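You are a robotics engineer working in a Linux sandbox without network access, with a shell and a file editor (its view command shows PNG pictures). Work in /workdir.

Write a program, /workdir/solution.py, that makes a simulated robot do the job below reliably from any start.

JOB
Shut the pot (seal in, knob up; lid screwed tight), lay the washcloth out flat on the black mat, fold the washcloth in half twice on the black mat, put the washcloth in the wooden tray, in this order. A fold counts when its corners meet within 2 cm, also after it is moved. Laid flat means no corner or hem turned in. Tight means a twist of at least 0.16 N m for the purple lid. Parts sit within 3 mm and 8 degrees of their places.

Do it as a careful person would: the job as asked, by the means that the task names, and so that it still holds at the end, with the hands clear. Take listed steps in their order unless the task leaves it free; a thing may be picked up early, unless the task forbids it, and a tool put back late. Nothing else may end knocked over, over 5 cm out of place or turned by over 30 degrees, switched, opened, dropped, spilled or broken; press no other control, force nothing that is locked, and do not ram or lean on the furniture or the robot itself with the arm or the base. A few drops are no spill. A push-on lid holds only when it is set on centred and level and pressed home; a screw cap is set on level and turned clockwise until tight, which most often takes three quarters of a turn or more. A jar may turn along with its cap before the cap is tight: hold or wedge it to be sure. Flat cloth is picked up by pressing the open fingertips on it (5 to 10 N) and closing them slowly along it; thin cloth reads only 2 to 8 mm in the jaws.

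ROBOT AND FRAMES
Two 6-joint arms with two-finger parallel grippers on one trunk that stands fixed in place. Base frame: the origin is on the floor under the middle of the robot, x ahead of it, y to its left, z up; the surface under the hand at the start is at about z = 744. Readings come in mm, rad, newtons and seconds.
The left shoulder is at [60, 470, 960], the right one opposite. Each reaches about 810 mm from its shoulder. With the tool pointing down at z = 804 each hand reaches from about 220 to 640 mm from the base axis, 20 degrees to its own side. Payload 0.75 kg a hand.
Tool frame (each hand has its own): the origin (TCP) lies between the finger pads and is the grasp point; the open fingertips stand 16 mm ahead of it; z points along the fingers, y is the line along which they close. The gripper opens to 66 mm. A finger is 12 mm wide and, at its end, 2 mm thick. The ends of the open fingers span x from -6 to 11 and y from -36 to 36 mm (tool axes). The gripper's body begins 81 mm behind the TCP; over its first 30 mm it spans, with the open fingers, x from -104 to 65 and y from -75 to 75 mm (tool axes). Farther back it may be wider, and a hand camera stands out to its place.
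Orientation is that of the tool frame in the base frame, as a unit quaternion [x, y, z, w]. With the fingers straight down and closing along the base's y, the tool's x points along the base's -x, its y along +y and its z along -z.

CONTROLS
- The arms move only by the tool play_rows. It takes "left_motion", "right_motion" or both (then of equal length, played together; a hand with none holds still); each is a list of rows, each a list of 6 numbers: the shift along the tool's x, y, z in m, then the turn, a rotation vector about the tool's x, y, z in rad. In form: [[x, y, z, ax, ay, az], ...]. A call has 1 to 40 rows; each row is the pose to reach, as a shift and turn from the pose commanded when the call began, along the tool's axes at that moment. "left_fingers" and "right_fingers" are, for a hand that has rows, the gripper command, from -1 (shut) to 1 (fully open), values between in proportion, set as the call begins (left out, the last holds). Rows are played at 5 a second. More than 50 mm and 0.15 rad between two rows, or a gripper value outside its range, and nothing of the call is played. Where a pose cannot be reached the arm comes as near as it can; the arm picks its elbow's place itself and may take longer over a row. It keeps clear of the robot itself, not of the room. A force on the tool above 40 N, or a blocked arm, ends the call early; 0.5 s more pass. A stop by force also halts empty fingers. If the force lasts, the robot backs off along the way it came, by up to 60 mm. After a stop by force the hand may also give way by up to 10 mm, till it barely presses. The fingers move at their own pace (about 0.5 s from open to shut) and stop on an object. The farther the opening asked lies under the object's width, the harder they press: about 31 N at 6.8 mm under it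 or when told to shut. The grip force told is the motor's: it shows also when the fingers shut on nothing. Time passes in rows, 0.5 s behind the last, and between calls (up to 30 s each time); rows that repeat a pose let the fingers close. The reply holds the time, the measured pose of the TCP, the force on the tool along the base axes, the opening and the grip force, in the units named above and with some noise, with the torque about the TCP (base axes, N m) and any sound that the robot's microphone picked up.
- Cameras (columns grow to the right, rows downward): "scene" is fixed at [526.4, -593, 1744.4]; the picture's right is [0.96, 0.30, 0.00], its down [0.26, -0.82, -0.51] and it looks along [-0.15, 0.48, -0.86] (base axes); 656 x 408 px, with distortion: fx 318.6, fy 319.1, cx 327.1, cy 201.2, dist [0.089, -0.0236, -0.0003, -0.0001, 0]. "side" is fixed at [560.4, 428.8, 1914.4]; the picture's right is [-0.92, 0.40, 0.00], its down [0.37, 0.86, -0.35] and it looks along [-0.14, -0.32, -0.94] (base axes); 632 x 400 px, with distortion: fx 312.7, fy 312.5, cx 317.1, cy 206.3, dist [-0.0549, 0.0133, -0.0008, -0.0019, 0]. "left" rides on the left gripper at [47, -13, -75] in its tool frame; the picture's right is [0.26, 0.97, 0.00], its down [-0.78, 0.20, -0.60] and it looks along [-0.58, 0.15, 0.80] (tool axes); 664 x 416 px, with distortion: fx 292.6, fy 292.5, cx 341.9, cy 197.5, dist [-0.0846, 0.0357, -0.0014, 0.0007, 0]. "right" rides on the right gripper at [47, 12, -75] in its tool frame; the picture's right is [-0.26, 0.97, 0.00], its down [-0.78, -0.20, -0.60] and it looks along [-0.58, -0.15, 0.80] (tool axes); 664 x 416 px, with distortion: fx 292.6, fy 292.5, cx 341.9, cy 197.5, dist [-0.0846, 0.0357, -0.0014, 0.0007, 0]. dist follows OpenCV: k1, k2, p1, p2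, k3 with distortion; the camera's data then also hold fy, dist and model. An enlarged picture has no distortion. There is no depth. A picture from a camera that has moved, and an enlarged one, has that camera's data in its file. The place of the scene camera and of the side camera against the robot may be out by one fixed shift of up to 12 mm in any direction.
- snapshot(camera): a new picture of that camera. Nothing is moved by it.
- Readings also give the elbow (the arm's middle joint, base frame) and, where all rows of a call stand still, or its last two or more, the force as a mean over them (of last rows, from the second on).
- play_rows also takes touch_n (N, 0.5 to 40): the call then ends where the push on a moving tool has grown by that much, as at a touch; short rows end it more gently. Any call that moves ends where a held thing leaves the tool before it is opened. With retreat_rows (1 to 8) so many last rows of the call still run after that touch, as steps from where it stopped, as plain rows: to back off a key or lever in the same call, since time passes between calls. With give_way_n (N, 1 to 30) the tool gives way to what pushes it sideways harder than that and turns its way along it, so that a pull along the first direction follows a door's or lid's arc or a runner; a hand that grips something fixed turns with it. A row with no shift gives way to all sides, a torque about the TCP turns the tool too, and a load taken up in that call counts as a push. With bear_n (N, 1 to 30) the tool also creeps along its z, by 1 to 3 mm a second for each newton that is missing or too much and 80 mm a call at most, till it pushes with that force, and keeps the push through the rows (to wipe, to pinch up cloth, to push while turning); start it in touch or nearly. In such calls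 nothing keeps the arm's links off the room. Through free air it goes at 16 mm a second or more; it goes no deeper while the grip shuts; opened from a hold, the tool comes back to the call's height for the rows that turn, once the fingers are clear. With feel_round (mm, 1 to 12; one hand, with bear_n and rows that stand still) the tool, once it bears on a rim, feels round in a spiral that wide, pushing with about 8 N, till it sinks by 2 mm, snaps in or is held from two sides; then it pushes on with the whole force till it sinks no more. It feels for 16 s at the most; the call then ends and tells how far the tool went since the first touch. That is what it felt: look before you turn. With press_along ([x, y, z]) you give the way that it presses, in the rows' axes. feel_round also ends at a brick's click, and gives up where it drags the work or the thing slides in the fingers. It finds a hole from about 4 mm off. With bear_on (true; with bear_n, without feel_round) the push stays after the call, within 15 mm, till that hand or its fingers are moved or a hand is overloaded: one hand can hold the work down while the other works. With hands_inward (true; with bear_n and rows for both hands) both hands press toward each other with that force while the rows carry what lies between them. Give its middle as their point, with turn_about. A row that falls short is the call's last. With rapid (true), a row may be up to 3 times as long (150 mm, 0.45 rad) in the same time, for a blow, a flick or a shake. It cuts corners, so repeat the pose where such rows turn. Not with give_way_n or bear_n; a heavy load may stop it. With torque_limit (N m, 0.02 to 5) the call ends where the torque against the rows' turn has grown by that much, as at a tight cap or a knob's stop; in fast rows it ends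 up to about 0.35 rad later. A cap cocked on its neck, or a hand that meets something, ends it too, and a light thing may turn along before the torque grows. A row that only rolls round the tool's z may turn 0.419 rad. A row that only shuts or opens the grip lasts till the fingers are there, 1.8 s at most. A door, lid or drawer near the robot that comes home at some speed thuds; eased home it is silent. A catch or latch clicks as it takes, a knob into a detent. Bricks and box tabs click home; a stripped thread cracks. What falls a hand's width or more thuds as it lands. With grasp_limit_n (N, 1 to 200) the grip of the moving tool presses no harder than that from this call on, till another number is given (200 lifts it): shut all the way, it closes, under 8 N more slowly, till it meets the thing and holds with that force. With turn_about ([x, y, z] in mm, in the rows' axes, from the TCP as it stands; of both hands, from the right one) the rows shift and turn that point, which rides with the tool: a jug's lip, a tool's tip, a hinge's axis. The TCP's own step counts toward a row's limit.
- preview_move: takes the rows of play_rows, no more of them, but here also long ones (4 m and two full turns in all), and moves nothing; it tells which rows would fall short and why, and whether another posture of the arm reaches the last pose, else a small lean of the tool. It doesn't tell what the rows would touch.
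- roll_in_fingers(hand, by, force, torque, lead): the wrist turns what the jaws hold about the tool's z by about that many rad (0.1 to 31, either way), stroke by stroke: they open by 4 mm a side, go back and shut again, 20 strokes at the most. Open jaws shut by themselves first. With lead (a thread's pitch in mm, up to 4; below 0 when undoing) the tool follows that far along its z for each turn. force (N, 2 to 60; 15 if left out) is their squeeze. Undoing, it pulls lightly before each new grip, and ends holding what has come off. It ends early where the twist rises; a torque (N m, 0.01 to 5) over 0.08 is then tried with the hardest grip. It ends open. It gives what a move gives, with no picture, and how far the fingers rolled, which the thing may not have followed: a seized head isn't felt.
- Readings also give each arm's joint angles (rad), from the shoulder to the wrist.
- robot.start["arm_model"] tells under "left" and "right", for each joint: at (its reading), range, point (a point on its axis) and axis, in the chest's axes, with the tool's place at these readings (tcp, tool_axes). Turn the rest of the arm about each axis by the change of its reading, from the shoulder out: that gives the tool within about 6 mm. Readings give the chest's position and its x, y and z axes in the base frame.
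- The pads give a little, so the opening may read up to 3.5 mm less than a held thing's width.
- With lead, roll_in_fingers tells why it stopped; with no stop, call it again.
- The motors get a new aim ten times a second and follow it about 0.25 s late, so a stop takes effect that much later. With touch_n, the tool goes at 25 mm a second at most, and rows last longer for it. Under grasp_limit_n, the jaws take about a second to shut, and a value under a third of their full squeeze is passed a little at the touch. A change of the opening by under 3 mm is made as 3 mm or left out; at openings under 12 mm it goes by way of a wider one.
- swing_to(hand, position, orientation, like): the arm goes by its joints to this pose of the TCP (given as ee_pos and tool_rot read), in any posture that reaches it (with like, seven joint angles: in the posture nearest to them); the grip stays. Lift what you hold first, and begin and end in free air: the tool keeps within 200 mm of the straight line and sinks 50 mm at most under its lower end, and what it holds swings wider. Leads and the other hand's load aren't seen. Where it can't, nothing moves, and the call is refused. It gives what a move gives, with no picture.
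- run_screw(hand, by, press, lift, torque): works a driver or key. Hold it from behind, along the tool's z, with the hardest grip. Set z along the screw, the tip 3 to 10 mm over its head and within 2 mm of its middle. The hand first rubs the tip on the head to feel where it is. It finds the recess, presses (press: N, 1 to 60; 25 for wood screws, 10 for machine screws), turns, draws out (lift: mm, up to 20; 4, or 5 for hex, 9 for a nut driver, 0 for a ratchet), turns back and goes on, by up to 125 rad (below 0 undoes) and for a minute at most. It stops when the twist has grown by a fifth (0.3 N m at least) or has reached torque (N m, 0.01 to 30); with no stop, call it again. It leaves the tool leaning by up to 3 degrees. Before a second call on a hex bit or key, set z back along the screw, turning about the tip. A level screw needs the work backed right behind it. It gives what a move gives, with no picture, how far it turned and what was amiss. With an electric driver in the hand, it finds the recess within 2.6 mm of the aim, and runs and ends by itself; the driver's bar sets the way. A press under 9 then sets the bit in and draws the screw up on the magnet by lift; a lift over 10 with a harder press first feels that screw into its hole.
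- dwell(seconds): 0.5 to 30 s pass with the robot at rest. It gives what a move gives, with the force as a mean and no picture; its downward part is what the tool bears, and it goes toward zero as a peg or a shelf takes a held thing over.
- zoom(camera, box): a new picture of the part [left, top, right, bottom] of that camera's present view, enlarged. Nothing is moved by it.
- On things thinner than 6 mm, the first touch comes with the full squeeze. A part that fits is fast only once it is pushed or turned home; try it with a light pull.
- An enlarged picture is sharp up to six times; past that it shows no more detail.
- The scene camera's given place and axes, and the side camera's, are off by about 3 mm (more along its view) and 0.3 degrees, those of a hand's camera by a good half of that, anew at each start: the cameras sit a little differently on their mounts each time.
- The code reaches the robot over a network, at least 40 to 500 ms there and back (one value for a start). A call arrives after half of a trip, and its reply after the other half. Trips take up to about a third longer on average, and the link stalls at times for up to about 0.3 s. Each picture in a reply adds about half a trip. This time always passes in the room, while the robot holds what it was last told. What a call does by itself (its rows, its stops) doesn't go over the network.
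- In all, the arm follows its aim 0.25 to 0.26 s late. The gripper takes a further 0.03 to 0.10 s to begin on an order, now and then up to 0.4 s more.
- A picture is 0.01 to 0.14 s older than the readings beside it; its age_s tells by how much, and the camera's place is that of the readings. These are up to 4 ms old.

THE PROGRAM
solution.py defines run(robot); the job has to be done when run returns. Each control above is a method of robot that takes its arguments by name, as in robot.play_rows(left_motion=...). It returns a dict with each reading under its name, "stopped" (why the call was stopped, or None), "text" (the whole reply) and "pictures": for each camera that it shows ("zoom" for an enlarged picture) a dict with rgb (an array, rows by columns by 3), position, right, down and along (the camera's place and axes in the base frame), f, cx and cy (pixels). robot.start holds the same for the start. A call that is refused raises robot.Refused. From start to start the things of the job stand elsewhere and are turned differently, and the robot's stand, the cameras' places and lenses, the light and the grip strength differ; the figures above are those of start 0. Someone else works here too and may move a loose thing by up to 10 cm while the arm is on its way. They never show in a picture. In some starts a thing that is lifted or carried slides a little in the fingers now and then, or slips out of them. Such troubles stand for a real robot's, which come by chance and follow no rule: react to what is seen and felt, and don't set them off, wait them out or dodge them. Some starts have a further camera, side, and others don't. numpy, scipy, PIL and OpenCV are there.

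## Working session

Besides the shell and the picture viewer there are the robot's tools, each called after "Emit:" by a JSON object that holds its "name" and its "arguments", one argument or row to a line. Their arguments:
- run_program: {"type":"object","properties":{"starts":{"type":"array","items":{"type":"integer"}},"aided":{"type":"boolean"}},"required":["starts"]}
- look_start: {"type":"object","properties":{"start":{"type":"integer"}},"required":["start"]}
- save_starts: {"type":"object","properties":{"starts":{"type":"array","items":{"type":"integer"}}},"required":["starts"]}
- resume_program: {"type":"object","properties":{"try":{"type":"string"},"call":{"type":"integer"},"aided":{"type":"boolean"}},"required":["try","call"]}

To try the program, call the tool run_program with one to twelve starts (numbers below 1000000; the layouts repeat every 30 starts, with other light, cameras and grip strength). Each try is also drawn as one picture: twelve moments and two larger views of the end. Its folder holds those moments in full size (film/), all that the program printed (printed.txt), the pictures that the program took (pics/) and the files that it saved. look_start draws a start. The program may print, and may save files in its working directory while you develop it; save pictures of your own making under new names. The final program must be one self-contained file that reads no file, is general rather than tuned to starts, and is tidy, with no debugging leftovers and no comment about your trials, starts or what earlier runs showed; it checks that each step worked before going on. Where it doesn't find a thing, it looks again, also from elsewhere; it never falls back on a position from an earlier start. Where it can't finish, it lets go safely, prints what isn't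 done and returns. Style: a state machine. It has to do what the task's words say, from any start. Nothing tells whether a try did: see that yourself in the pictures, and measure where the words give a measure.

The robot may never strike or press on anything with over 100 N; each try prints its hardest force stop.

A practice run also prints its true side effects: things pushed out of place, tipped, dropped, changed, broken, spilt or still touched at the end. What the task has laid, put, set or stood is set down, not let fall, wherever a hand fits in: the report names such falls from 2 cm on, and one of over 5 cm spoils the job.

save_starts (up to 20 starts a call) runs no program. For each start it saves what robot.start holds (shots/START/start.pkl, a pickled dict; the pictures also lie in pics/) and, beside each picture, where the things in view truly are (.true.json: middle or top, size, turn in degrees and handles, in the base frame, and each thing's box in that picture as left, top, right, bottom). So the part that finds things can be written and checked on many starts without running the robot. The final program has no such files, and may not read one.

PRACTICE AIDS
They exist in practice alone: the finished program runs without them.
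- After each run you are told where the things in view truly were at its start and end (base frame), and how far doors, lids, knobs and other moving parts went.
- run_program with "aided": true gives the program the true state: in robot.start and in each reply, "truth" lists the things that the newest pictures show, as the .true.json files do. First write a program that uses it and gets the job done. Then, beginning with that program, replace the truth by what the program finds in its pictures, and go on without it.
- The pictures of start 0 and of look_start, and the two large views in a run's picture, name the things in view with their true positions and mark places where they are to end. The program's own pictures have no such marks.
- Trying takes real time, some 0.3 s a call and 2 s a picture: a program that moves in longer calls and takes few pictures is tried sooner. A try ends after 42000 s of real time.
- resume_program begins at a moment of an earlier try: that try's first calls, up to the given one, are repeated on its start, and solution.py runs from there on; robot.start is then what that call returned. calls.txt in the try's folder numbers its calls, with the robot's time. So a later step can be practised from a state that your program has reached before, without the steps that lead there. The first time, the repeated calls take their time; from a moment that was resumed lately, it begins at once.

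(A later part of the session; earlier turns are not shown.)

```bash
cd /workdir && cat src/60_clothview.py src/62_tray.py src/70_hand.py
```

```text
CLOTH_SIDE = 296.0
CLOTH_Z = MAT_Z + 1.5
FIRST_STRIPE, STRIPE_PITCH = 30.0, 60.0


def yellowness(colour):
    return -0.5 * colour[..., 0] + 2 * colour[..., 1]


def cloth_masks(colour, step):
    """Where a plan shows cloth, and where it shows the cloth's white stripes."""
    yellow = cv2.morphologyEx((yellowness(colour) > 0.62).astype(np.uint8), cv2.MORPH_OPEN, disc(2 / step))
    white = (colour[..., 2] > -0.05) & (colour[..., 0] < -0.2) & (cv2.dilate(yellow, disc(10 / step)) > 0)
    cloth = cv2.morphologyEx(yellow | white, cv2.MORPH_CLOSE, disc(7 / step))
    return cv2.morphologyEx(cloth, cv2.MORPH_OPEN, disc(2 / step)) > 0, (cloth > 0) & (yellow == 0)


def fit_line(points):
    """A point on the line, its direction from the first point to the last, and the largest miss."""
    middle = points.mean(axis=0)
    direction = np.linalg.svd(points - middle)[2][0]
    direction = direction * np.sign(direction @ (points[-1] - points[0]) + 1e-9)
    return middle, direction, np.abs((points - middle) @ across(direction)).max()


def crossing(a, along_a, b, along_b):
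    return a + along_a * ((b - a) @ across(along_b)) / (along_a @ across(along_b) + 1e-9)


class Corner:
    """A sharp bend of the cloth's outline. Its score tells how much it is like a flat corner of the hem."""

    def __init__(self, view, index, span=np.arange(8, 41, 2)):
        lines = [fit_line(view.along(index, way * span)) for way in (1, -1)]
        self.index = index
        self.legs = np.array([line[1] for line in lines])
        self.angle = np.arccos(np.clip(self.legs[0] @ self.legs[1], -1, 1))
        self.inward = unit(self.legs.sum(axis=0))
        self.place = crossing(*lines[0][:2], *lines[1][:2])
        self.gap = float(np.linalg.norm(view.outline - self.place, axis=1).min())
        if self.gap > 14:
            self.place = view.outline[index]
        self.hems = [view.straight_run(index, way) for way in (1, -1)]
        square = abs(self.angle - np.pi / 2) < 0.3 and max(line[2] for line in lines) < 3.5
        patterns = [self.pattern(view, *legs) for legs in (self.legs, self.legs[::-1])]
        self.score = max(patterns) if square else 0.0
        self.stripe = self.legs[np.argmax(patterns)]

    def pattern(self, view, along, other):
        """The share of a stripe along one hem that is white, less the share of white beside it."""
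        def white(offsets):
            places = self.place + np.arange(6, 43, 4)[:, None, None] * along + np.array(offsets)[:, None] * other
            return view.at(view.stripes, places).mean()

        return max(white(stripe + np.array([-2, 0, 2])) - 2 * white(stripe + np.array([-21, -17, -13, 13, 17]))
                   for stripe in FIRST_STRIPE + np.array([-3, 0, 3]))


class ClothView:
    """The cloth as several pictures show it from above."""

    def __init__(self, plan, pictures, z=CLOTH_Z):
        self.plan = plan
        seen = np.array([plan.draw(picture, z, picture.hidden) < 0.5 for picture in pictures])
        masks, stripes = np.swapaxes([cloth_masks(plan.draw(picture, z), plan.step) for picture in pictures], 0, 1)
        self.stripes = ((stripes & seen).sum(axis=0) / np.maximum(seen.sum(axis=0), 1)).astype(np.float32)
        self.unseen = cv2.dilate((~seen.any(axis=0)).astype(np.float32), disc(4 / plan.step))
        mask = (masks & seen).any(axis=0) & (masks | ~seen).all(axis=0)
        contours = cv2.findContours(mask.astype(np.uint8), cv2.RETR_EXTERNAL, cv2.CHAIN_APPROX_NONE)[0]
        contour = max(contours, key=cv2.contourArea, default=None)
        self.area = 0.0 if contour is None else cv2.contourArea(contour) * plan.step ** 2
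        self.found = self.area > 1200
        if self.found:
            self.mask = cv2.drawContours(np.zeros(plan.shape, np.uint8), [contour], -1, 1, -1) > 0
            self.middle = plan.xy[self.mask].mean(axis=0)
            self.trace(plan.place(contour[:, 0]))
            self.corners = [Corner(self, index) for index in self.bends()]
        dump_view(self, pictures, seen, z)  # DEV

    def trace(self, points):
        """The outline, a point every 2 mm, anticlockwise."""
        if (across(points - self.middle) * (np.roll(points, -1, axis=0) - points)).sum() < 0:
            points = points[::-1]
        points = np.mean([np.roll(points, k, axis=0) for k in range(-1, 2)], axis=0)
        run = np.r_[0, np.cumsum(np.linalg.norm(np.diff(points, axis=0, append=points[:1]), axis=1))]
        marks = np.arange(0, run[-1], 2.0)
        self.outline = np.column_stack([np.interp(marks, run[:-1], c, period=run[-1]) for c in points.T])
        self.clear = self.at(self.unseen, self.outline[None])[0] < 0.5

    def at(self, image, places):
        cells = self.plan.cell(places).astype(np.float32)
        return cv2.remap(image, cells[..., 0], cells[..., 1], cv2.INTER_LINEAR, borderMode=cv2.BORDER_REPLICATE)

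    def along(self, index, distance):
        return self.outline[(index + np.round(np.asarray(distance) / 2).astype(int)) % len(self.outline)]

    def bends(self):
        """Where the outline is in clear view and turns outwards most sharply."""
        ahead = unit(np.roll(self.outline, -10, axis=0) - self.outline)
        behind = unit(self.outline - np.roll(self.outline, 10, axis=0))
        bend = np.arctan2((across(behind) * ahead).sum(axis=1), (behind * ahead).sum(axis=1))
        near = range(-10, 11)
        sharpest = bend >= np.max([np.roll(bend, k) for k in near], axis=0)
        return np.flatnonzero(sharpest & (bend > 0.8) & np.all([np.roll(self.clear, k) for k in near], axis=0))

    def straight_run(self, index, way):
        """How far the outline runs on from a corner without a kink."""
        for distance in range(24, int(CLOTH_SIDE), 6):
            first, last = (self.along(index, way * np.array([start, start + 16])) for start in (8, distance))
            if (unit(first[1] - first[0]) @ unit(last[1] - last[0]) < 0.9
                    or not self.clear[(index + way * (distance + 16) // 2) % len(self.clear)]):
                break
        return distance + 6

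    def corner_towards(self, direction):
        """The corner that lies farthest in this direction, from the hems' course beside it."""
        return Corner(self, int(np.argmax(self.outline @ direction)), np.arange(16, 71, 2))

    @property
    def true_corners(self):
        return [corner for corner in self.corners if corner.score > 0.5] if self.found else []


class Sheet:
    """The outline taken as a four-sided sheet: its corners anticlockwise from the far left, its sides and its fill."""

    def __init__(self, view):
        angle = wrap(np.radians(cv2.minAreaRect(view.outline.astype(np.float32))[2]), np.pi / 2)
        self.corners = [view.corner_towards(heading(angle + (2 * k + 1) * np.pi / 4)) for k in range(4)]
        self.far_left, self.near_left, self.near_right, self.far_right = self.corners
        self.places = np.array([corner.place for corner in self.corners])
        self.middle = self.places.mean(axis=0)
        self.sides = np.linalg.norm(self.places - np.roll(self.places, -1, axis=0), axis=1)
        self.fill = view.area / max(cv2.contourArea(self.places.astype(np.float32)), 1.0)
        self.gaps = np.array([corner.gap for corner in self.corners])
        self.shown = view.clear.mean()
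        log("sheet", self.middle, "sides", self.sides, "fill %.3f" % self.fill, "gaps", self.gaps, "shown", self.shown, "turn", np.degrees(angle), "scores", [round(float(c.score), 1) for c in self.corners])  # DEV

    def measures(self, depth, width, under, over, gap):
        """Whether it is a full rectangle of this depth and width, give or take."""
        misses = self.sides - [depth, width, depth, width]
        return bool(misses.min() > -under and misses.max() < over and abs(self.fill - 1) < 0.05
                    and self.gaps.max() < gap and self.shown > 0.85)


def hanging_length(picture, tip):
    """How far the cloth hangs down from tip; 0 if it does not."""
    step = 2.0
    sideways = at_height(across(unit((tip - picture.pose.p)[:2])), 0.0)
    drops, offsets = np.arange(0, tip[2] - MAT_Z, step), np.arange(-200, 201, step)
    pixels = picture.project(tip - drops[:, None, None] * UP + offsets[:, None] * sideways)
    cloth = cloth_masks(picture.sample(pixels), step)[0]
    labels = cv2.connectedComponents(cloth.astype(np.uint8))[1]
    below = labels[(drops > 20) & (drops < 120)][:, np.abs(offsets) < 50]
    dump('hang', picture.sample(pixels, picture.rgb.astype(np.float32)) * (0.6 + 0.4 * cloth[..., None]))  # DEV
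    if (below > 0).mean() < 0.15:
        return 0.0
    return float(drops[(labels == np.bincount(below[below > 0]).argmax()).any(axis=1)].max())


TRAY_HALF = np.array([168.0, 108.0])
TRAY_WALL = 11.0
TRAY_FLOOR_Z, TRAY_RIM_Z = TABLE_Z + 6, TABLE_Z + 28


def is_wood(colour):
    return (colour[..., 0] < -0.5) & (np.abs(colour[..., 1] + 0.06) < 0.085)


def find_tray(pictures, mat):
    """The tray is the rectangle of wood that has table or mat all round; None if it does not show."""
    plan, z = Plan(mat.place([30, -330]), 330, 4), TRAY_RIM_Z - 8
    seen = np.array([plan.draw(picture, z, picture.hidden) < 0.5 for picture in pictures])
    colour = np.array([plan.draw(picture, z) for picture in pictures])
    wood, bare, seen = ((mask & seen).any(axis=0).astype(np.float32)
                        for mask in (is_wood(colour), is_table(colour) | is_mat(colour), seen))

    def share(image, mask):
        total, shown = (cv2.filter2D(i, -1, mask / np.float32(mask.sum()), borderType=cv2.BORDER_CONSTANT)
                        for i in (image, seen))
        return total / np.maximum(shown, 0.3)

    offsets = Plan([0, 0], 240, plan.step).xy
    best, best_score = None, 0.7
    for yaw in np.radians(np.arange(-90, 90, 3.0)):
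        outside = (np.abs(Rectangle([0, 0], yaw).local(offsets)) - TRAY_HALF - TRAY_WALL).max(axis=2)
        score = share(wood - 2 * bare, outside < 0) + 0.5 * share(bare - wood, (outside > 0) & (outside < 20))
        if score.max() > best_score:
            best, best_score = Rectangle(plan.xy.reshape(-1, 2)[score.argmax()], yaw), score.max()
    log("tray", best and best.centre, best and np.degrees(best.yaw), best_score)  # DEV
    return best


def stance(nip, z, yaw, lean=(0.0, 0.0)):
    """Where a hand's nip is, over the mat; which way its camera looks; which way, and how far, its fingers point out."""
    return np.r_[nip[:2], z, yaw, lean]


class Pinch:
    """A planned pinch. A scoop has one fingertip on the cloth and the other beside its edge, which it slips under."""

    def __init__(self, landing, opening, inward=None, draw=(0.0, 0.0)):
        self.stance, self.opening, self.inward, self.draw = landing, opening, inward, at_height(draw, 0.0)
        self.nip = lowest_nip(abs(landing[4:] @ heading(landing[3])))


class Hand:
    """An arm that pinches and carries cloth, led by stances."""

    SCOOP_DEPTH, SCOOP_MARGIN, SCOOP_DRAW = 24.5, 6.5, 11.0

    def __init__(self, arm):
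        self.arm = arm
        self.stance = None
        self.pinch = None
        self.nip = lowest_nip(0.0)

    @property
    def place(self):
        pose = self.arm.pose
        return pose.p + pose.R @ self.nip

    @property
    def holds(self):
        return self.pinch is not None and self.arm.opening > 0.3

    @staticmethod
    def exact_pose(at, nip):
        axes = tool_axes(at[3], length(at[4:]), bearing(at[4:]))
        return Pose(at[:3] + MAT_Z * UP - axes @ nip, axes)

    def pose(self, at):
        """The stance's pose, leaning out or back and at last drawn in as reach demands."""
        outward = heading(self.arm.azimuth(at))
        for drawn in np.arange(0, 200, 8):
            for lean in sorted(np.arange(-0.6, 1.55 - at[4:] @ outward, 0.03), key=abs):
                pose = self.exact_pose(at + np.r_[-drawn * outward, 0, 0, lean * outward], self.nip)
                if self.arm.reaches(pose, self.arm.STRETCH - 5):
                    return pose
        raise Trouble(f"the {self.arm.name} hand cannot carry the cloth there")

    def level_stance(self, place, z, yaws, freedom, least_tilt=0.0):
        """The stance with both fingertips level at place, near one of these yaws; None if out of reach."""
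        choices = []
        for yaw in yaws:
            yaw = self.arm.azimuth(place) + wrap(yaw - self.arm.azimuth(place))
            for change in np.arange(-freedom, freedom + 0.01, 0.1):
                for tilt in np.arange(least_tilt, 0.9, 0.05):
                    choice = stance(place, z, yaw + change, tilt * heading(yaw + change))
                    if self.arm.reaches(self.exact_pose(choice, lowest_nip(tilt)), self.arm.STRETCH + 10):
                        cost = tilt ** 2 + 2 * change ** 2 + 0.02 * abs(yaw - self.arm.azimuth(place))
                        choices.append((cost, len(choices), choice))
                        break
        return min(choices)[2] if choices else None

    def plan_scoop(self, edge, inward, floor=0.0, thickness=1.5, ways=(-1, 1), freedom=0.3, least_tilt=0.0):
        """Shuts from inside towards this point of the cloth's edge, with the outer fingertip rolled down to the floor."""
        opening = self.SCOOP_DEPTH + self.SCOOP_MARGIN
        middle = edge + (self.SCOOP_DEPTH - opening / 2) * inward
        yaws = [bearing(inward) + way * np.pi / 2 for way in ways]
        landing = self.level_stance(middle, floor + 0.5 + thickness / 2, yaws, freedom, least_tilt)
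        if landing is None:
            return None
        inner = across(heading(landing[3]))
        inner *= np.sign(inner @ inward)
        landing[4:] += thickness / opening * inner
        return Pinch(landing, opening, inward, self.SCOOP_DRAW * inner)

    def plan_straddle(self, corner, depth):
        """Shuts across the corner from the floor on both sides of it, and so takes all of its layers."""
        landing = self.level_stance(corner.place + depth * corner.inward, 0.5, [bearing(-corner.inward)], 0.3)
        return None if landing is None else Pinch(landing, FULL_OPENING, corner.inward)


class Hem:
    """A hem that both hands hold by its scooped corners.

    Its axis is the bearing from the right hand to the left. Its swing is the angle from the hem to each
    inner finger: SAME_FACE as it was scooped, HANGING, or TURNED_OVER."""

    SAME_FACE, HANGING, TURNED_OVER = np.pi / 4, np.pi / 2, 3 * np.pi / 4

    def __init__(self, directions, width):
        """directions: for each hand, which way this hem ran from its corner when that was scooped."""
        self.width = width
        self.sides = {hand: np.sign(across(way) @ hand.pinch.inward) for hand, way in directions.items()}
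        self.bearings = {hand: bearing(hand.pinch.inward) - side * np.pi / 4 for hand, side in self.sides.items()}

    def stances(self, middle, z, axis, swings):
        found = {}
        for hand, side in self.sides.items():
            turned = wrap(axis + (hand.arm.side + 1) * np.pi / 2 - self.bearings[hand])
            swing = swings[hand] if isinstance(swings, dict) else swings
            found[hand] = stance(middle + hand.arm.side * self.width / 2 * heading(axis), z,
                                 hand.pinch.stance[3] + turned + side * (swing - self.SAME_FACE))
        return found

    def trailing(self):
        """The swings with which the cloth lies to the right of the axis."""
        return {hand: self.SAME_FACE if side == hand.arm.side else self.TURNED_OVER
                for hand, side in self.sides.items()}


class Hands:
    """What both hands do with cloth."""

    PRESS, GRIP, LOOSE = 6.0, 30.0, 26.0

    def __init__(self, rig):
        self.rig = rig
        self.left, self.right = self.both = Hand(rig.left), Hand(rig.right)

    def pinch(self, pinches):
        """Presses the open fingertips down for each hand's pinch, all at once, and shuts them."""
        if None in pinches.values():
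            raise Trouble("the cloth is out of reach")
        rig, approach, landing = self.rig, {}, {}
        for hand, pinch in pinches.items():
            arm, goal = hand.arm, hand.exact_pose(pinch.stance, pinch.nip)
            above, pressed = within_reach(arm, goal.shifted(70 * UP)), arm.pushing(goal, -self.PRESS * UP)
            approach[arm] = [halfway(arm, arm.pose, above), above, goal.shifted(30 * UP),
                             arm.pushing(goal, 12 * UP), arm.pushing(goal, 5 * UP)]
            landing[arm] = [arm.pushing(goal, 2 * UP), goal, pressed, pressed.shifted(pinch.draw)]
        if rig.move(approach, openings={hand.arm: pinch.opening for hand, pinch in pinches.items()}, rest=1):
            raise Trouble("the hand did not get to the cloth")
        rig.move(landing, speed=30, rest=1, touching=True)
        for hand, pinch in pinches.items():
            hand.pinch, hand.nip = pinch, pinch.nip
            log("  landed", hand.arm.name, pinch.stance[:3], "off", hand.place - pinch.stance[:3] - MAT_Z * UP, "yaw", np.degrees(pinch.stance[3]), "lean", np.degrees(pinch.stance[4:]), hand.arm.force)  # DEV
        rig.shut(list(landing), self.GRIP)
        for hand, pinch in pinches.items():
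            hand.stance = np.r_[hand.place - MAT_Z * UP, pinch.stance[3:]]
            log("  shut", hand.arm.name, hand.arm.opening, "moved", hand.stance[:3] - pinch.stance[:3], hand.arm.force)  # DEV
        peek(rig, [hand.arm for hand in pinches])  # DEV
        if not all(hand.holds for hand in pinches):
            raise Trouble("the fingers closed on nothing")

    def carry(self, stops, speed=150.0, rest=1):
        """Leads the hands, in step, through the stops; each stop gives their stances."""
        hands = list(stops[0])
        goals = {hand.arm: [] for hand in hands}
        for stop in stops:
            changes = np.array([stop[hand] - hand.stance for hand in hands])
            steps = int(max(np.abs(changes[:, :3]).max() / 60, np.abs(changes[:, 3:]).max() / 0.4)) + 1
            for hand in hands:
                goals[hand.arm] += [hand.pose(s) for s in np.linspace(hand.stance, stop[hand], steps + 1)[1:]]
                hand.stance = stop[hand]
        stopped = self.rig.move(goals, speed=speed, rest=rest)
        for hand in hands: log("  carried", hand.arm.name, hand.arm.opening, hand.place - MAT_Z * UP, "off", hand.place - hand.stance[:3] - MAT_Z * UP, "yaw", np.degrees(hand.stance[3]), "tilt", np.degrees(tilt_of(hand.arm.pose.R)))  # DEV
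        if stopped or not all(hand.holds for hand in hands):
            raise Trouble("the cloth slipped or the hand was stopped")

    def raised(self, hands, by):
        return {hand: hand.stance + [0, 0, by, 0, 0, 0] for hand in hands}

    def release(self, hands, opening=40.0):
        """Opens the fingers and lifts them off the cloth."""
        arms = [hand.arm for hand in hands]
        self.rig.still(arms, 2, {arm: opening for arm in arms})
        for hand in hands:
            hand.pinch = None
        self.rig.move({arm: within_reach(arm, arm.pose.shifted(60 * UP)) for arm in arms}, speed=80)

    def lay_corners(self, outwards, z):
        """Lets the scooped corners go and brushes each over in its outward direction, at this height."""
        self.rig.still([hand.arm for hand in outwards], 2, {hand.arm: self.LOOSE for hand in outwards})
        paths = {}
        for hand, outward in outwards.items():
            hand.pinch = None
            low = z + abs(hand.arm.pose.R[2, 1]) * self.LOOSE / 2
            paths[hand.arm] = [hand.pose(np.r_[hand.stance[:2] + far * outward, height, hand.stance[3:]])
                               for far, height in ((5, low), (24, low), (30, low + 60))]
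        self.rig.move(paths, speed=70)

    def set_down(self, mat):
        """Lowers whatever is still held, and lets go."""
        hands = [hand for hand in self.both if hand.pinch is not None]
        lower = {hand: stance(mat.place(np.clip(mat.local(hand.place), -MAT_HALF, MAT_HALF)), 25, hand.stance[3])
                 for hand in hands if hand.holds and hand.place[2] > MAT_Z + 45}
        if lower:
            self.rig.move({hand.arm: hand.pose(at) for hand, at in lower.items()}, speed=120)
        if hands:
            self.release(hands)
```

```bash
cd /workdir && cat exp/p4.py exp/base.py
```

```text
def tr(rig,*names):
    for n in names: t=TRUTH[n]; log('  T',n[-4:],t['centre'],'yaw',t['yaw'],'tilt',t['tilt'],t['foot_top_z'])
def main(robot):
    rig,mat=begin(robot); L,R=rig.arms; W=PotWork(rig,mat); POTN='body butter pot'
    W.find_open_pot(); W.make_room()
    for k in range(3):
        try:
            if W.find_open_pot(): W.insert_seal()
            if not W.find_open_pot(): W.press_seal(); break
        except Trouble as t: log('TROUBLE',t); W.put_back()
    tr(rig,POTN,'white seal')
    for k in range(3):
        try: W.pot=W.hover(POT,W.pot); W.set_lid_on(); break
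        except Trouble as t: log('TROUBLE',t); W.put_back()
    checkpoint('on',(rig,mat,W)); n=0
    for k in range(5):
        try: turned,tight=W.turn_lid()
        except Trouble as t: log('TROUBLE',t); W.put_back(); continue
        rig.look('left'); tr(rig,POTN,'purple lid'); n+=tight; log('   rel',(TRUTH['purple lid']['yaw']-TRUTH[POTN]['yaw'])%360)
        if n==2: break
    log('end',W.hover(CAPPED_POT,W.pot)); park(rig,[L]); checkpoint('pot',(rig,mat))
def begin(robot):
    _DEV['robot']=robot; _DEV['keep']=True
    rig=Rig(robot); note_reply('start',{},robot.start); _DEV['calls']=0
    mat=find_mat(rig.first['scene']); calibrate_arms(rig,mat); park(rig)
    for a in rig.arms: a.walls=mat.centre+[305,655]
    rig.off=np.r_[mat.centre-TRUTH['black mat']['top'][:2],0] if TRUTH else np.zeros(3)
    return rig,mat
def resume(robot,V):
    _DEV['robot']=robot; _DEV['keep']=True
    out=restore('/workdir/runs/%s.pkl'%V['ck'])
    for a in out[0].arms:
        if not hasattr(a,'strain'): a.strain=np.zeros(6)
    return out[:2]
def corners(rig): return np.array(TRUTH['washcloth']['own_corners'])+rig.off
def logcloth(rig):
    if TRUTH: log('cloth',corners(rig).round(0).astype(int).tolist(),'open',TRUTH['washcloth']['lies_open'],'top',TRUTH['washcloth']['top_z'])
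def st(tag,*arms):
    for a in arms: log(tag,a.name,'nip',nip_of(a.pose),'F',a.force,'open',a.opening)
def see(rig,centre,half=230,zs=(744,),cams=('scene',),name='see'):
    box=np.array([[centre[0]+a*half,centre[1]+b*half,z] for a in(-1,1) for b in(-1,1) for z in zs])
    P=[rig.look_at(c,box) for c in cams]
    dump(name,np.hstack([p.rgb for p in P])); logcloth(rig)
    return P
def watch(rig,arms,target,half=(280,320),distance=540):
    rig.move({a:[within_reach(a,Pose(at_height(a.pose.p,max(a.pose.p[2],860)),a.pose.R)),watch_pose(a,target,distance)] for a in arms},speed=200,rest=2,openings={a:66 for a in arms})
    P=[rig.look(a.name) for a in arms]; logcloth(rig)
    return ClothView(Plan(target,half,1.5),P)
def pinch(rig,goals,opening=44,force=6):
    rig.move({a:[within_reach(a,P.shifted([0,0,90])),P.shifted([0,0,20]),P.shifted([0,0,8])] for a,P in goals.items()},openings={a:opening for a in goals})
    for a in goals:
        d=(a.pose.R.T@-UP).tolist(); log('goal',nip_of(goals[a]),'yaw',np.degrees(goals[a].yaw),'tilt',np.degrees(np.arccos(-goals[a].R[2,2])))
        rig.still([a],5,bear_n=force,press_along=d); st('bear',a)
        rig.still([a],3,{a:0},bear_n=force,press_along=d,grasp_limit_n=30); st('shut',a)
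        a.yaw=goals[a].yaw
def lead(rig,tracks,speed=150,**kw):
    goals={}
    for a,tr in tracks.items():
        goals[a]=[]; t0,y0=nip_of(a.pose),a.yaw
        for tip,yaw in tr:
            for i in range(1,5): goals[a].append(carry_pose(a,t0+(tip-t0)*i/4,y0+(yaw-y0)*i/4))
            t0,y0=np.array(tip),yaw
        a.yaw=y0
    return rig.move(goals,speed=speed,**kw)
def release(rig,arms,w=40):
    rig.still(arms,2,{a:w for a in arms})
def run(robot):
    try: main(robot)
    except Exception: log(traceback.format_exc()); print('EXC')
    finally: finish_dev()
def variant():
    import glob,os
    Q=eval(open('/workdir/queue.txt').read()); first=Q[0]
    n=len(set(os.path.basename(d)[:3] for d in glob.glob('/workdir/runs/*') if os.path.basename(d)[:3]>=first and os.path.exists(d+'/log.txt') and os.path.realpath(d)!=os.path.realpath('.')))
    log('variant',n,Q[1+n],os.getcwd()); return Q[1+n]
def close_up(rig,points,name,half=45,cams=('scene','side')):
    ims=[]
    for p in points:
        box=np.array([[p[0]+a*half,p[1]+b*half,z] for a in(-1,1) for b in(-1,1) for z in (744,790)])
        for c in cams: ims.append(cv2.resize(rig.look_at(c,box).rgb[:,120:540],(280,277)))
    dump(name,np.hstack(ims)); logcloth(rig)
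def mismatch(rig):
    c=corners(rig); a=[c[0]-c[1],c[3]-c[2]]; b=[c[0]-c[3],c[1]-c[2]]
    log('MISMATCH',np.round(min(a,b,key=lambda t:np.abs(t).sum())).tolist(),'all',np.linalg.norm(c[:,None]-c,axis=2).max())
def arc(a,e,y1,h):
    s=nip_of(a.pose); tr=[]
    for u in np.linspace(0,np.pi,7)[1:]:
        k=(1-np.cos(u))/2; tr.append((s+(e-s)*k+UP*h*np.sin(u),a.yaw+(y1-a.yaw)*k))
    return tr
def extreme(v,d): return v.outline[np.argmax(v.outline@np.array(d,float))]
def scoop(rig,a,corner,inward,deep=24,out=10,roll=0.1,force=4,freedom=0.3,step=6,z=746):
    """inner finger stays deep inside corner"""
    w=deep+out; I=corner+deep*inward
    P=pinch_pose(a,at_height(I,z),bearing(inward)+np.pi/2,freedom); c=across(heading(P.yaw)); c=c*np.sign(c@inward); a.yaw=P.yaw
    axes=turn(roll*at_height(-across(c),0.))@P.R
    def at(w,z): return Pose(at_height(I-c*w/2,z)-nip_offset(P.R)+FINGER_TIP*(P.R[:,2]-axes[:,2]),axes)
    G=at(w,z); nip=lambda: a.pose.tip+nip_offset(P.R)-FINGER_TIP*P.R[:,2]
    rig.move({a:[within_reach(a,G.shifted([0,0,70])),G.shifted([0,0,25]),G.shifted([0,0,10])]},openings={a:w},rest=1)
    log('scoop',a.name,'I',I,'yaw',np.degrees(P.yaw),'tilt',np.degrees(np.arccos(-P.R[2,2])),'err',nip()[:2]-(I-c*w/2),nip()[2])
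    d=(a.pose.R.T@-UP).tolist()
    rig.still([a],5,bear_n=force,press_along=d)
    tr=[]
    while True:
        n=nip(); tr.append((round(a.opening),round((n[:2]+c*a.opening/2-I)@c,1),round((n[:2]-I)@across(c),1),round(n[2]-744,1),round(a.force[2])))
        if w==0: break
        w=w-step if w-step>=12 else 0
        e=np.clip((I-c*w/2-n[:2])@c,-3,9)*c
        row=np.r_[a.reading.R.T@at_height(e,0.)/1000,0,0,0].tolist()
        rig.call('play_rows',**{a.name+'_motion':[row]*(1 if w else 3),a.name+'_fingers':2*w/66-1},bear_n=force,press_along=d,grasp_limit_n=30)
    log('  (open,inner drift,side,z,F)',[tuple(float(x) for x in t) for t in tr],a.opening)
def peek(rig,arms,name):
    dump(name,np.hstack([cv2.resize(rig.look(a.name).rgb,(498,312)) for a in arms])); logcloth(rig)
def own(rig,a,half=32):
    t=a.pose.tip; box=np.array([t+a.pose.R@[x*half*.6,y*half,0] for x in(-1,1) for y in(-1,1)])
    return cv2.resize(rig.look_at(a.name,box).rgb,(332,208))
def side(rig,b,t,half=35):
    box=np.array([t+[x*half,y*half,z] for x in(-1,1) for y in(-1,1) for z in(-5,20)])
    return cv2.resize(rig.look_at(b,box).rgb,(332,208))
def scoop2(rig,a,edge,inward,deep=16,out=8,roll=0.1,force=7,slide=1.0,freedom=0.0,z=746,film=None,cam='scene',R=None):
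    w=deep+out; C=edge+(deep-w/2)*inward
    P=pinch_pose(a,at_height(C,z),bearing(inward)+np.pi/2,freedom); c=across(heading(P.yaw)); c=c*np.sign(c@inward); a.yaw=P.yaw
    axes=turn(roll*at_height(-across(c),0.))@P.R
    G=Pose(at_height(C,z)-nip_offset(P.R)+FINGER_TIP*(P.R[:,2]-axes[:,2]),axes); nip=lambda: a.pose.tip+nip_offset(P.R)-FINGER_TIP*P.R[:,2]
    def rec(tag):
        n=nip(); log('  ',tag,'open',a.opening,'in %.1f side %.1f z %.1f'%((n[:2]-edge)@c,(n[:2]-edge)@across(c),n[2]-744),'roll %.3f'%(a.pose.R[2,1]*np.sign(a.pose.R[:2,1]@c)),'F',a.force)
        if film is not None: film.append(np.vstack([own(rig,a),side(rig,cam,at_height(edge,744))])); logcloth(rig)
    rig.move({a:[within_reach(a,G.shifted([0,0,70])),G.shifted([0,0,25]),G.shifted([0,0,9])]},openings={a:w},rest=1)
    log('scoop',a.name,edge,'yaw',np.degrees(P.yaw),'tilt',np.degrees(np.arccos(-P.R[2,2])))
    d=(a.pose.R.T@-UP).tolist()
    rig.still([a],5,bear_n=force,press_along=d); rec('landed')
    s=slide*w/2
    if s:
        goal=nip()[:2]+s*c
        row=np.r_[a.reading.R.T@at_height((s+1.5)*c,0.)/1000,0,0,0]
        rig.call('play_rows',**{a.name+'_motion':[(row*k).tolist() for k in(.33,.67,1,1)]},bear_n=force,press_along=d); rec('slid')
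    rig.still([a],3,{a:0},bear_n=force,press_along=d,grasp_limit_n=30); rec('shut')
    return (nip()[:2]-edge)@c
def mid_edge(v,p,d):
    """outline point on the line through p along d, farthest along d"""
    k=np.abs((v.outline-p)@across(d))<3; q=v.outline[k]; return p+d*((q-p)@d).max()

def land(rig,goals,openings,force):
    rig.move({a:[within_reach(a,G.shifted([0,0,70])),G.shifted([0,0,30]),a.pushing(G,UP*12),a.pushing(G,UP*5)] for a,G in goals.items()},openings=openings,rest=1)
    rig.move({a:[a.pushing(G,UP*2),G,a.pushing(G,-UP*(force[a] if isinstance(force,dict) else force))] for a,G in goals.items()},speed=30,rest=1,touching=True)
def shut(rig,arms,limit=30,rows=3):
    aims={a:a.reading.twisted(a.strain) for a in arms}
    rig.still(arms,rows,{a:0 for a in arms},grasp_limit_n=limit)
    for a in arms: a.strain=a.reading.twist_to(aims[a])
def scoop3(rig,a,edge,inward,deep=16,out=8,roll=0.1,force=7,freedom=0.0,z=745,film=None,cam='scene',limit=30):
    w=deep+out; C=edge+(deep-w/2)*inward
    P=pinch_pose(a,at_height(C,z),bearing(inward)+np.pi/2,freedom); c=across(heading(P.yaw)); c=c*np.sign(c@inward); a.yaw=P.yaw
    axes=turn(roll*at_height(-across(c),0.))@P.R
    G=Pose(at_height(C,z)-nip_offset(P.R)+FINGER_TIP*(P.R[:,2]-axes[:,2]),axes); nip=lambda: a.pose.tip+nip_offset(P.R)-FINGER_TIP*P.R[:,2]
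    def rec(tag):
        n=nip(); log('  ',tag,'open',a.opening,'in %.1f side %.1f z %.1f'%((n[:2]-edge)@c,(n[:2]-edge)@across(c),n[2]-744),'roll %.3f'%(a.pose.R[2,1]*np.sign(a.pose.R[:2,1]@c)),'F',a.force)
        if film is not None: film.append(np.vstack([own(rig,a),side(rig,cam,at_height(edge,744))])); logcloth(rig)
    log('scoop',a.name,edge,'yaw',np.degrees(P.yaw),'tilt',np.degrees(np.arccos(-P.R[2,2])))
    land(rig,{a:G},{a:w},force); rec('landed')
    shut(rig,[a],limit); rec('shut')
    return (nip()[:2]-edge)@c
def rolled(a,point,inward,roll,w,flip=None):
    """pose with the outer fingertip's face at point"""
    az=a.azimuth(point); yaw=az+wrap(bearing(inward)+np.pi/2-az,np.pi) if flip is None else bearing(inward)+flip*np.pi/2
    axes=turn(roll*at_height(-across(inward),0.))@tool_axes(yaw)
    y=axes[:,1]*np.sign(axes[:2,1]@inward)
    P=Pose(point+y*w/2+UP*2*np.sin(roll)-axes@[2.5,0,FINGER_TIP],axes); P.yaw=yaw
    return P
def dustpan(rig,a,edge,inward,roll=.5,w=24,sweep=16,sink=.4,film=None,cam='scene',flip=None,ref=None,speed=20,stages=1):
    def at(d,z,w=w): return rolled(a,at_height(edge+d*inward,z),inward,roll,w,flip)
    def lip():
        P=a.pose; y=P.R[:,1]*np.sign(P.R[:2,1]@inward); return P.p+P.R@[2.5,0,FINGER_TIP]-y*a.opening/2-UP*2*np.sin(roll)
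    def rec(tag,pic=True):
        n=lip(); log('  ',tag,'open',a.opening,'in %.1f side %.1f z %.1f'%((n[:2]-edge)@inward,(n[:2]-edge)@across(inward),n[2]-744),'F',a.force)
        if film is not None and pic: film.append(np.vstack([own(rig,a,26),side(rig,cam,at_height(edge+10*inward,744),26)])); logcloth(rig)
    G=rolled(a,at_height(edge-20*inward if ref is None else ref,744),inward,roll,w,flip); a.yaw=G.yaw
    land(rig,{a:G},{a:w},4); rec('touch',0); z=lip()[2]; w=a.opening
    rig.move({a:[at(-30,z+9,w),at(-42,z+7,w),at(-20,z+2,w)]},speed=60,rest=1); rec('runup',0)
    rig.move({a:[at(-6,z-sink,w)]},speed=speed,rest=1,touching=True); rec('down',0)
    for k in range(1,stages+1):
        rig.move({a:[at(-6+(sweep+6)*k/stages,z-sink,w)]},speed=speed,rest=1,touching=True,touch_n=14); rec('swept')
    S=at(sweep,z+1,3)
    rig.play({a:[S]*4},{a:0},touching=True,grasp_limit_n=30); rec('shut')
    return (nip_of(a.pose)[:2]-edge)@inward
def lean_pose(arm,nip,yaw,roll=0.0,towards=0.0):
    nip=np.array(nip,float); base=tool_axes(yaw,roll,towards); az=arm.azimuth(nip)
    for tilt in np.arange(0,1.3,0.03):
        P=nip_pose(nip,turn(tilt*np.array([np.sin(az),-np.cos(az),0.]))@base)
        if arm.reaches(P,arm.STRETCH-5): return P
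    raise Trouble('lean %s'%nip)
def trace(rig,arm,pts,speed=100,n=3,**kw):
    """pts rows: x,y,z,yaw,roll,towards"""
    pts=np.array(pts,float); G=[]
    for p,q in zip(pts,pts[1:]):
        m=max(1,int(length(q[:3]-p[:3])/40))
        G+=[lean_pose(arm,r[:3],*r[3:]) for r in np.linspace(p,q,m+1)[1:]]
    return rig.move({arm:G},speed=speed,**kw)
```

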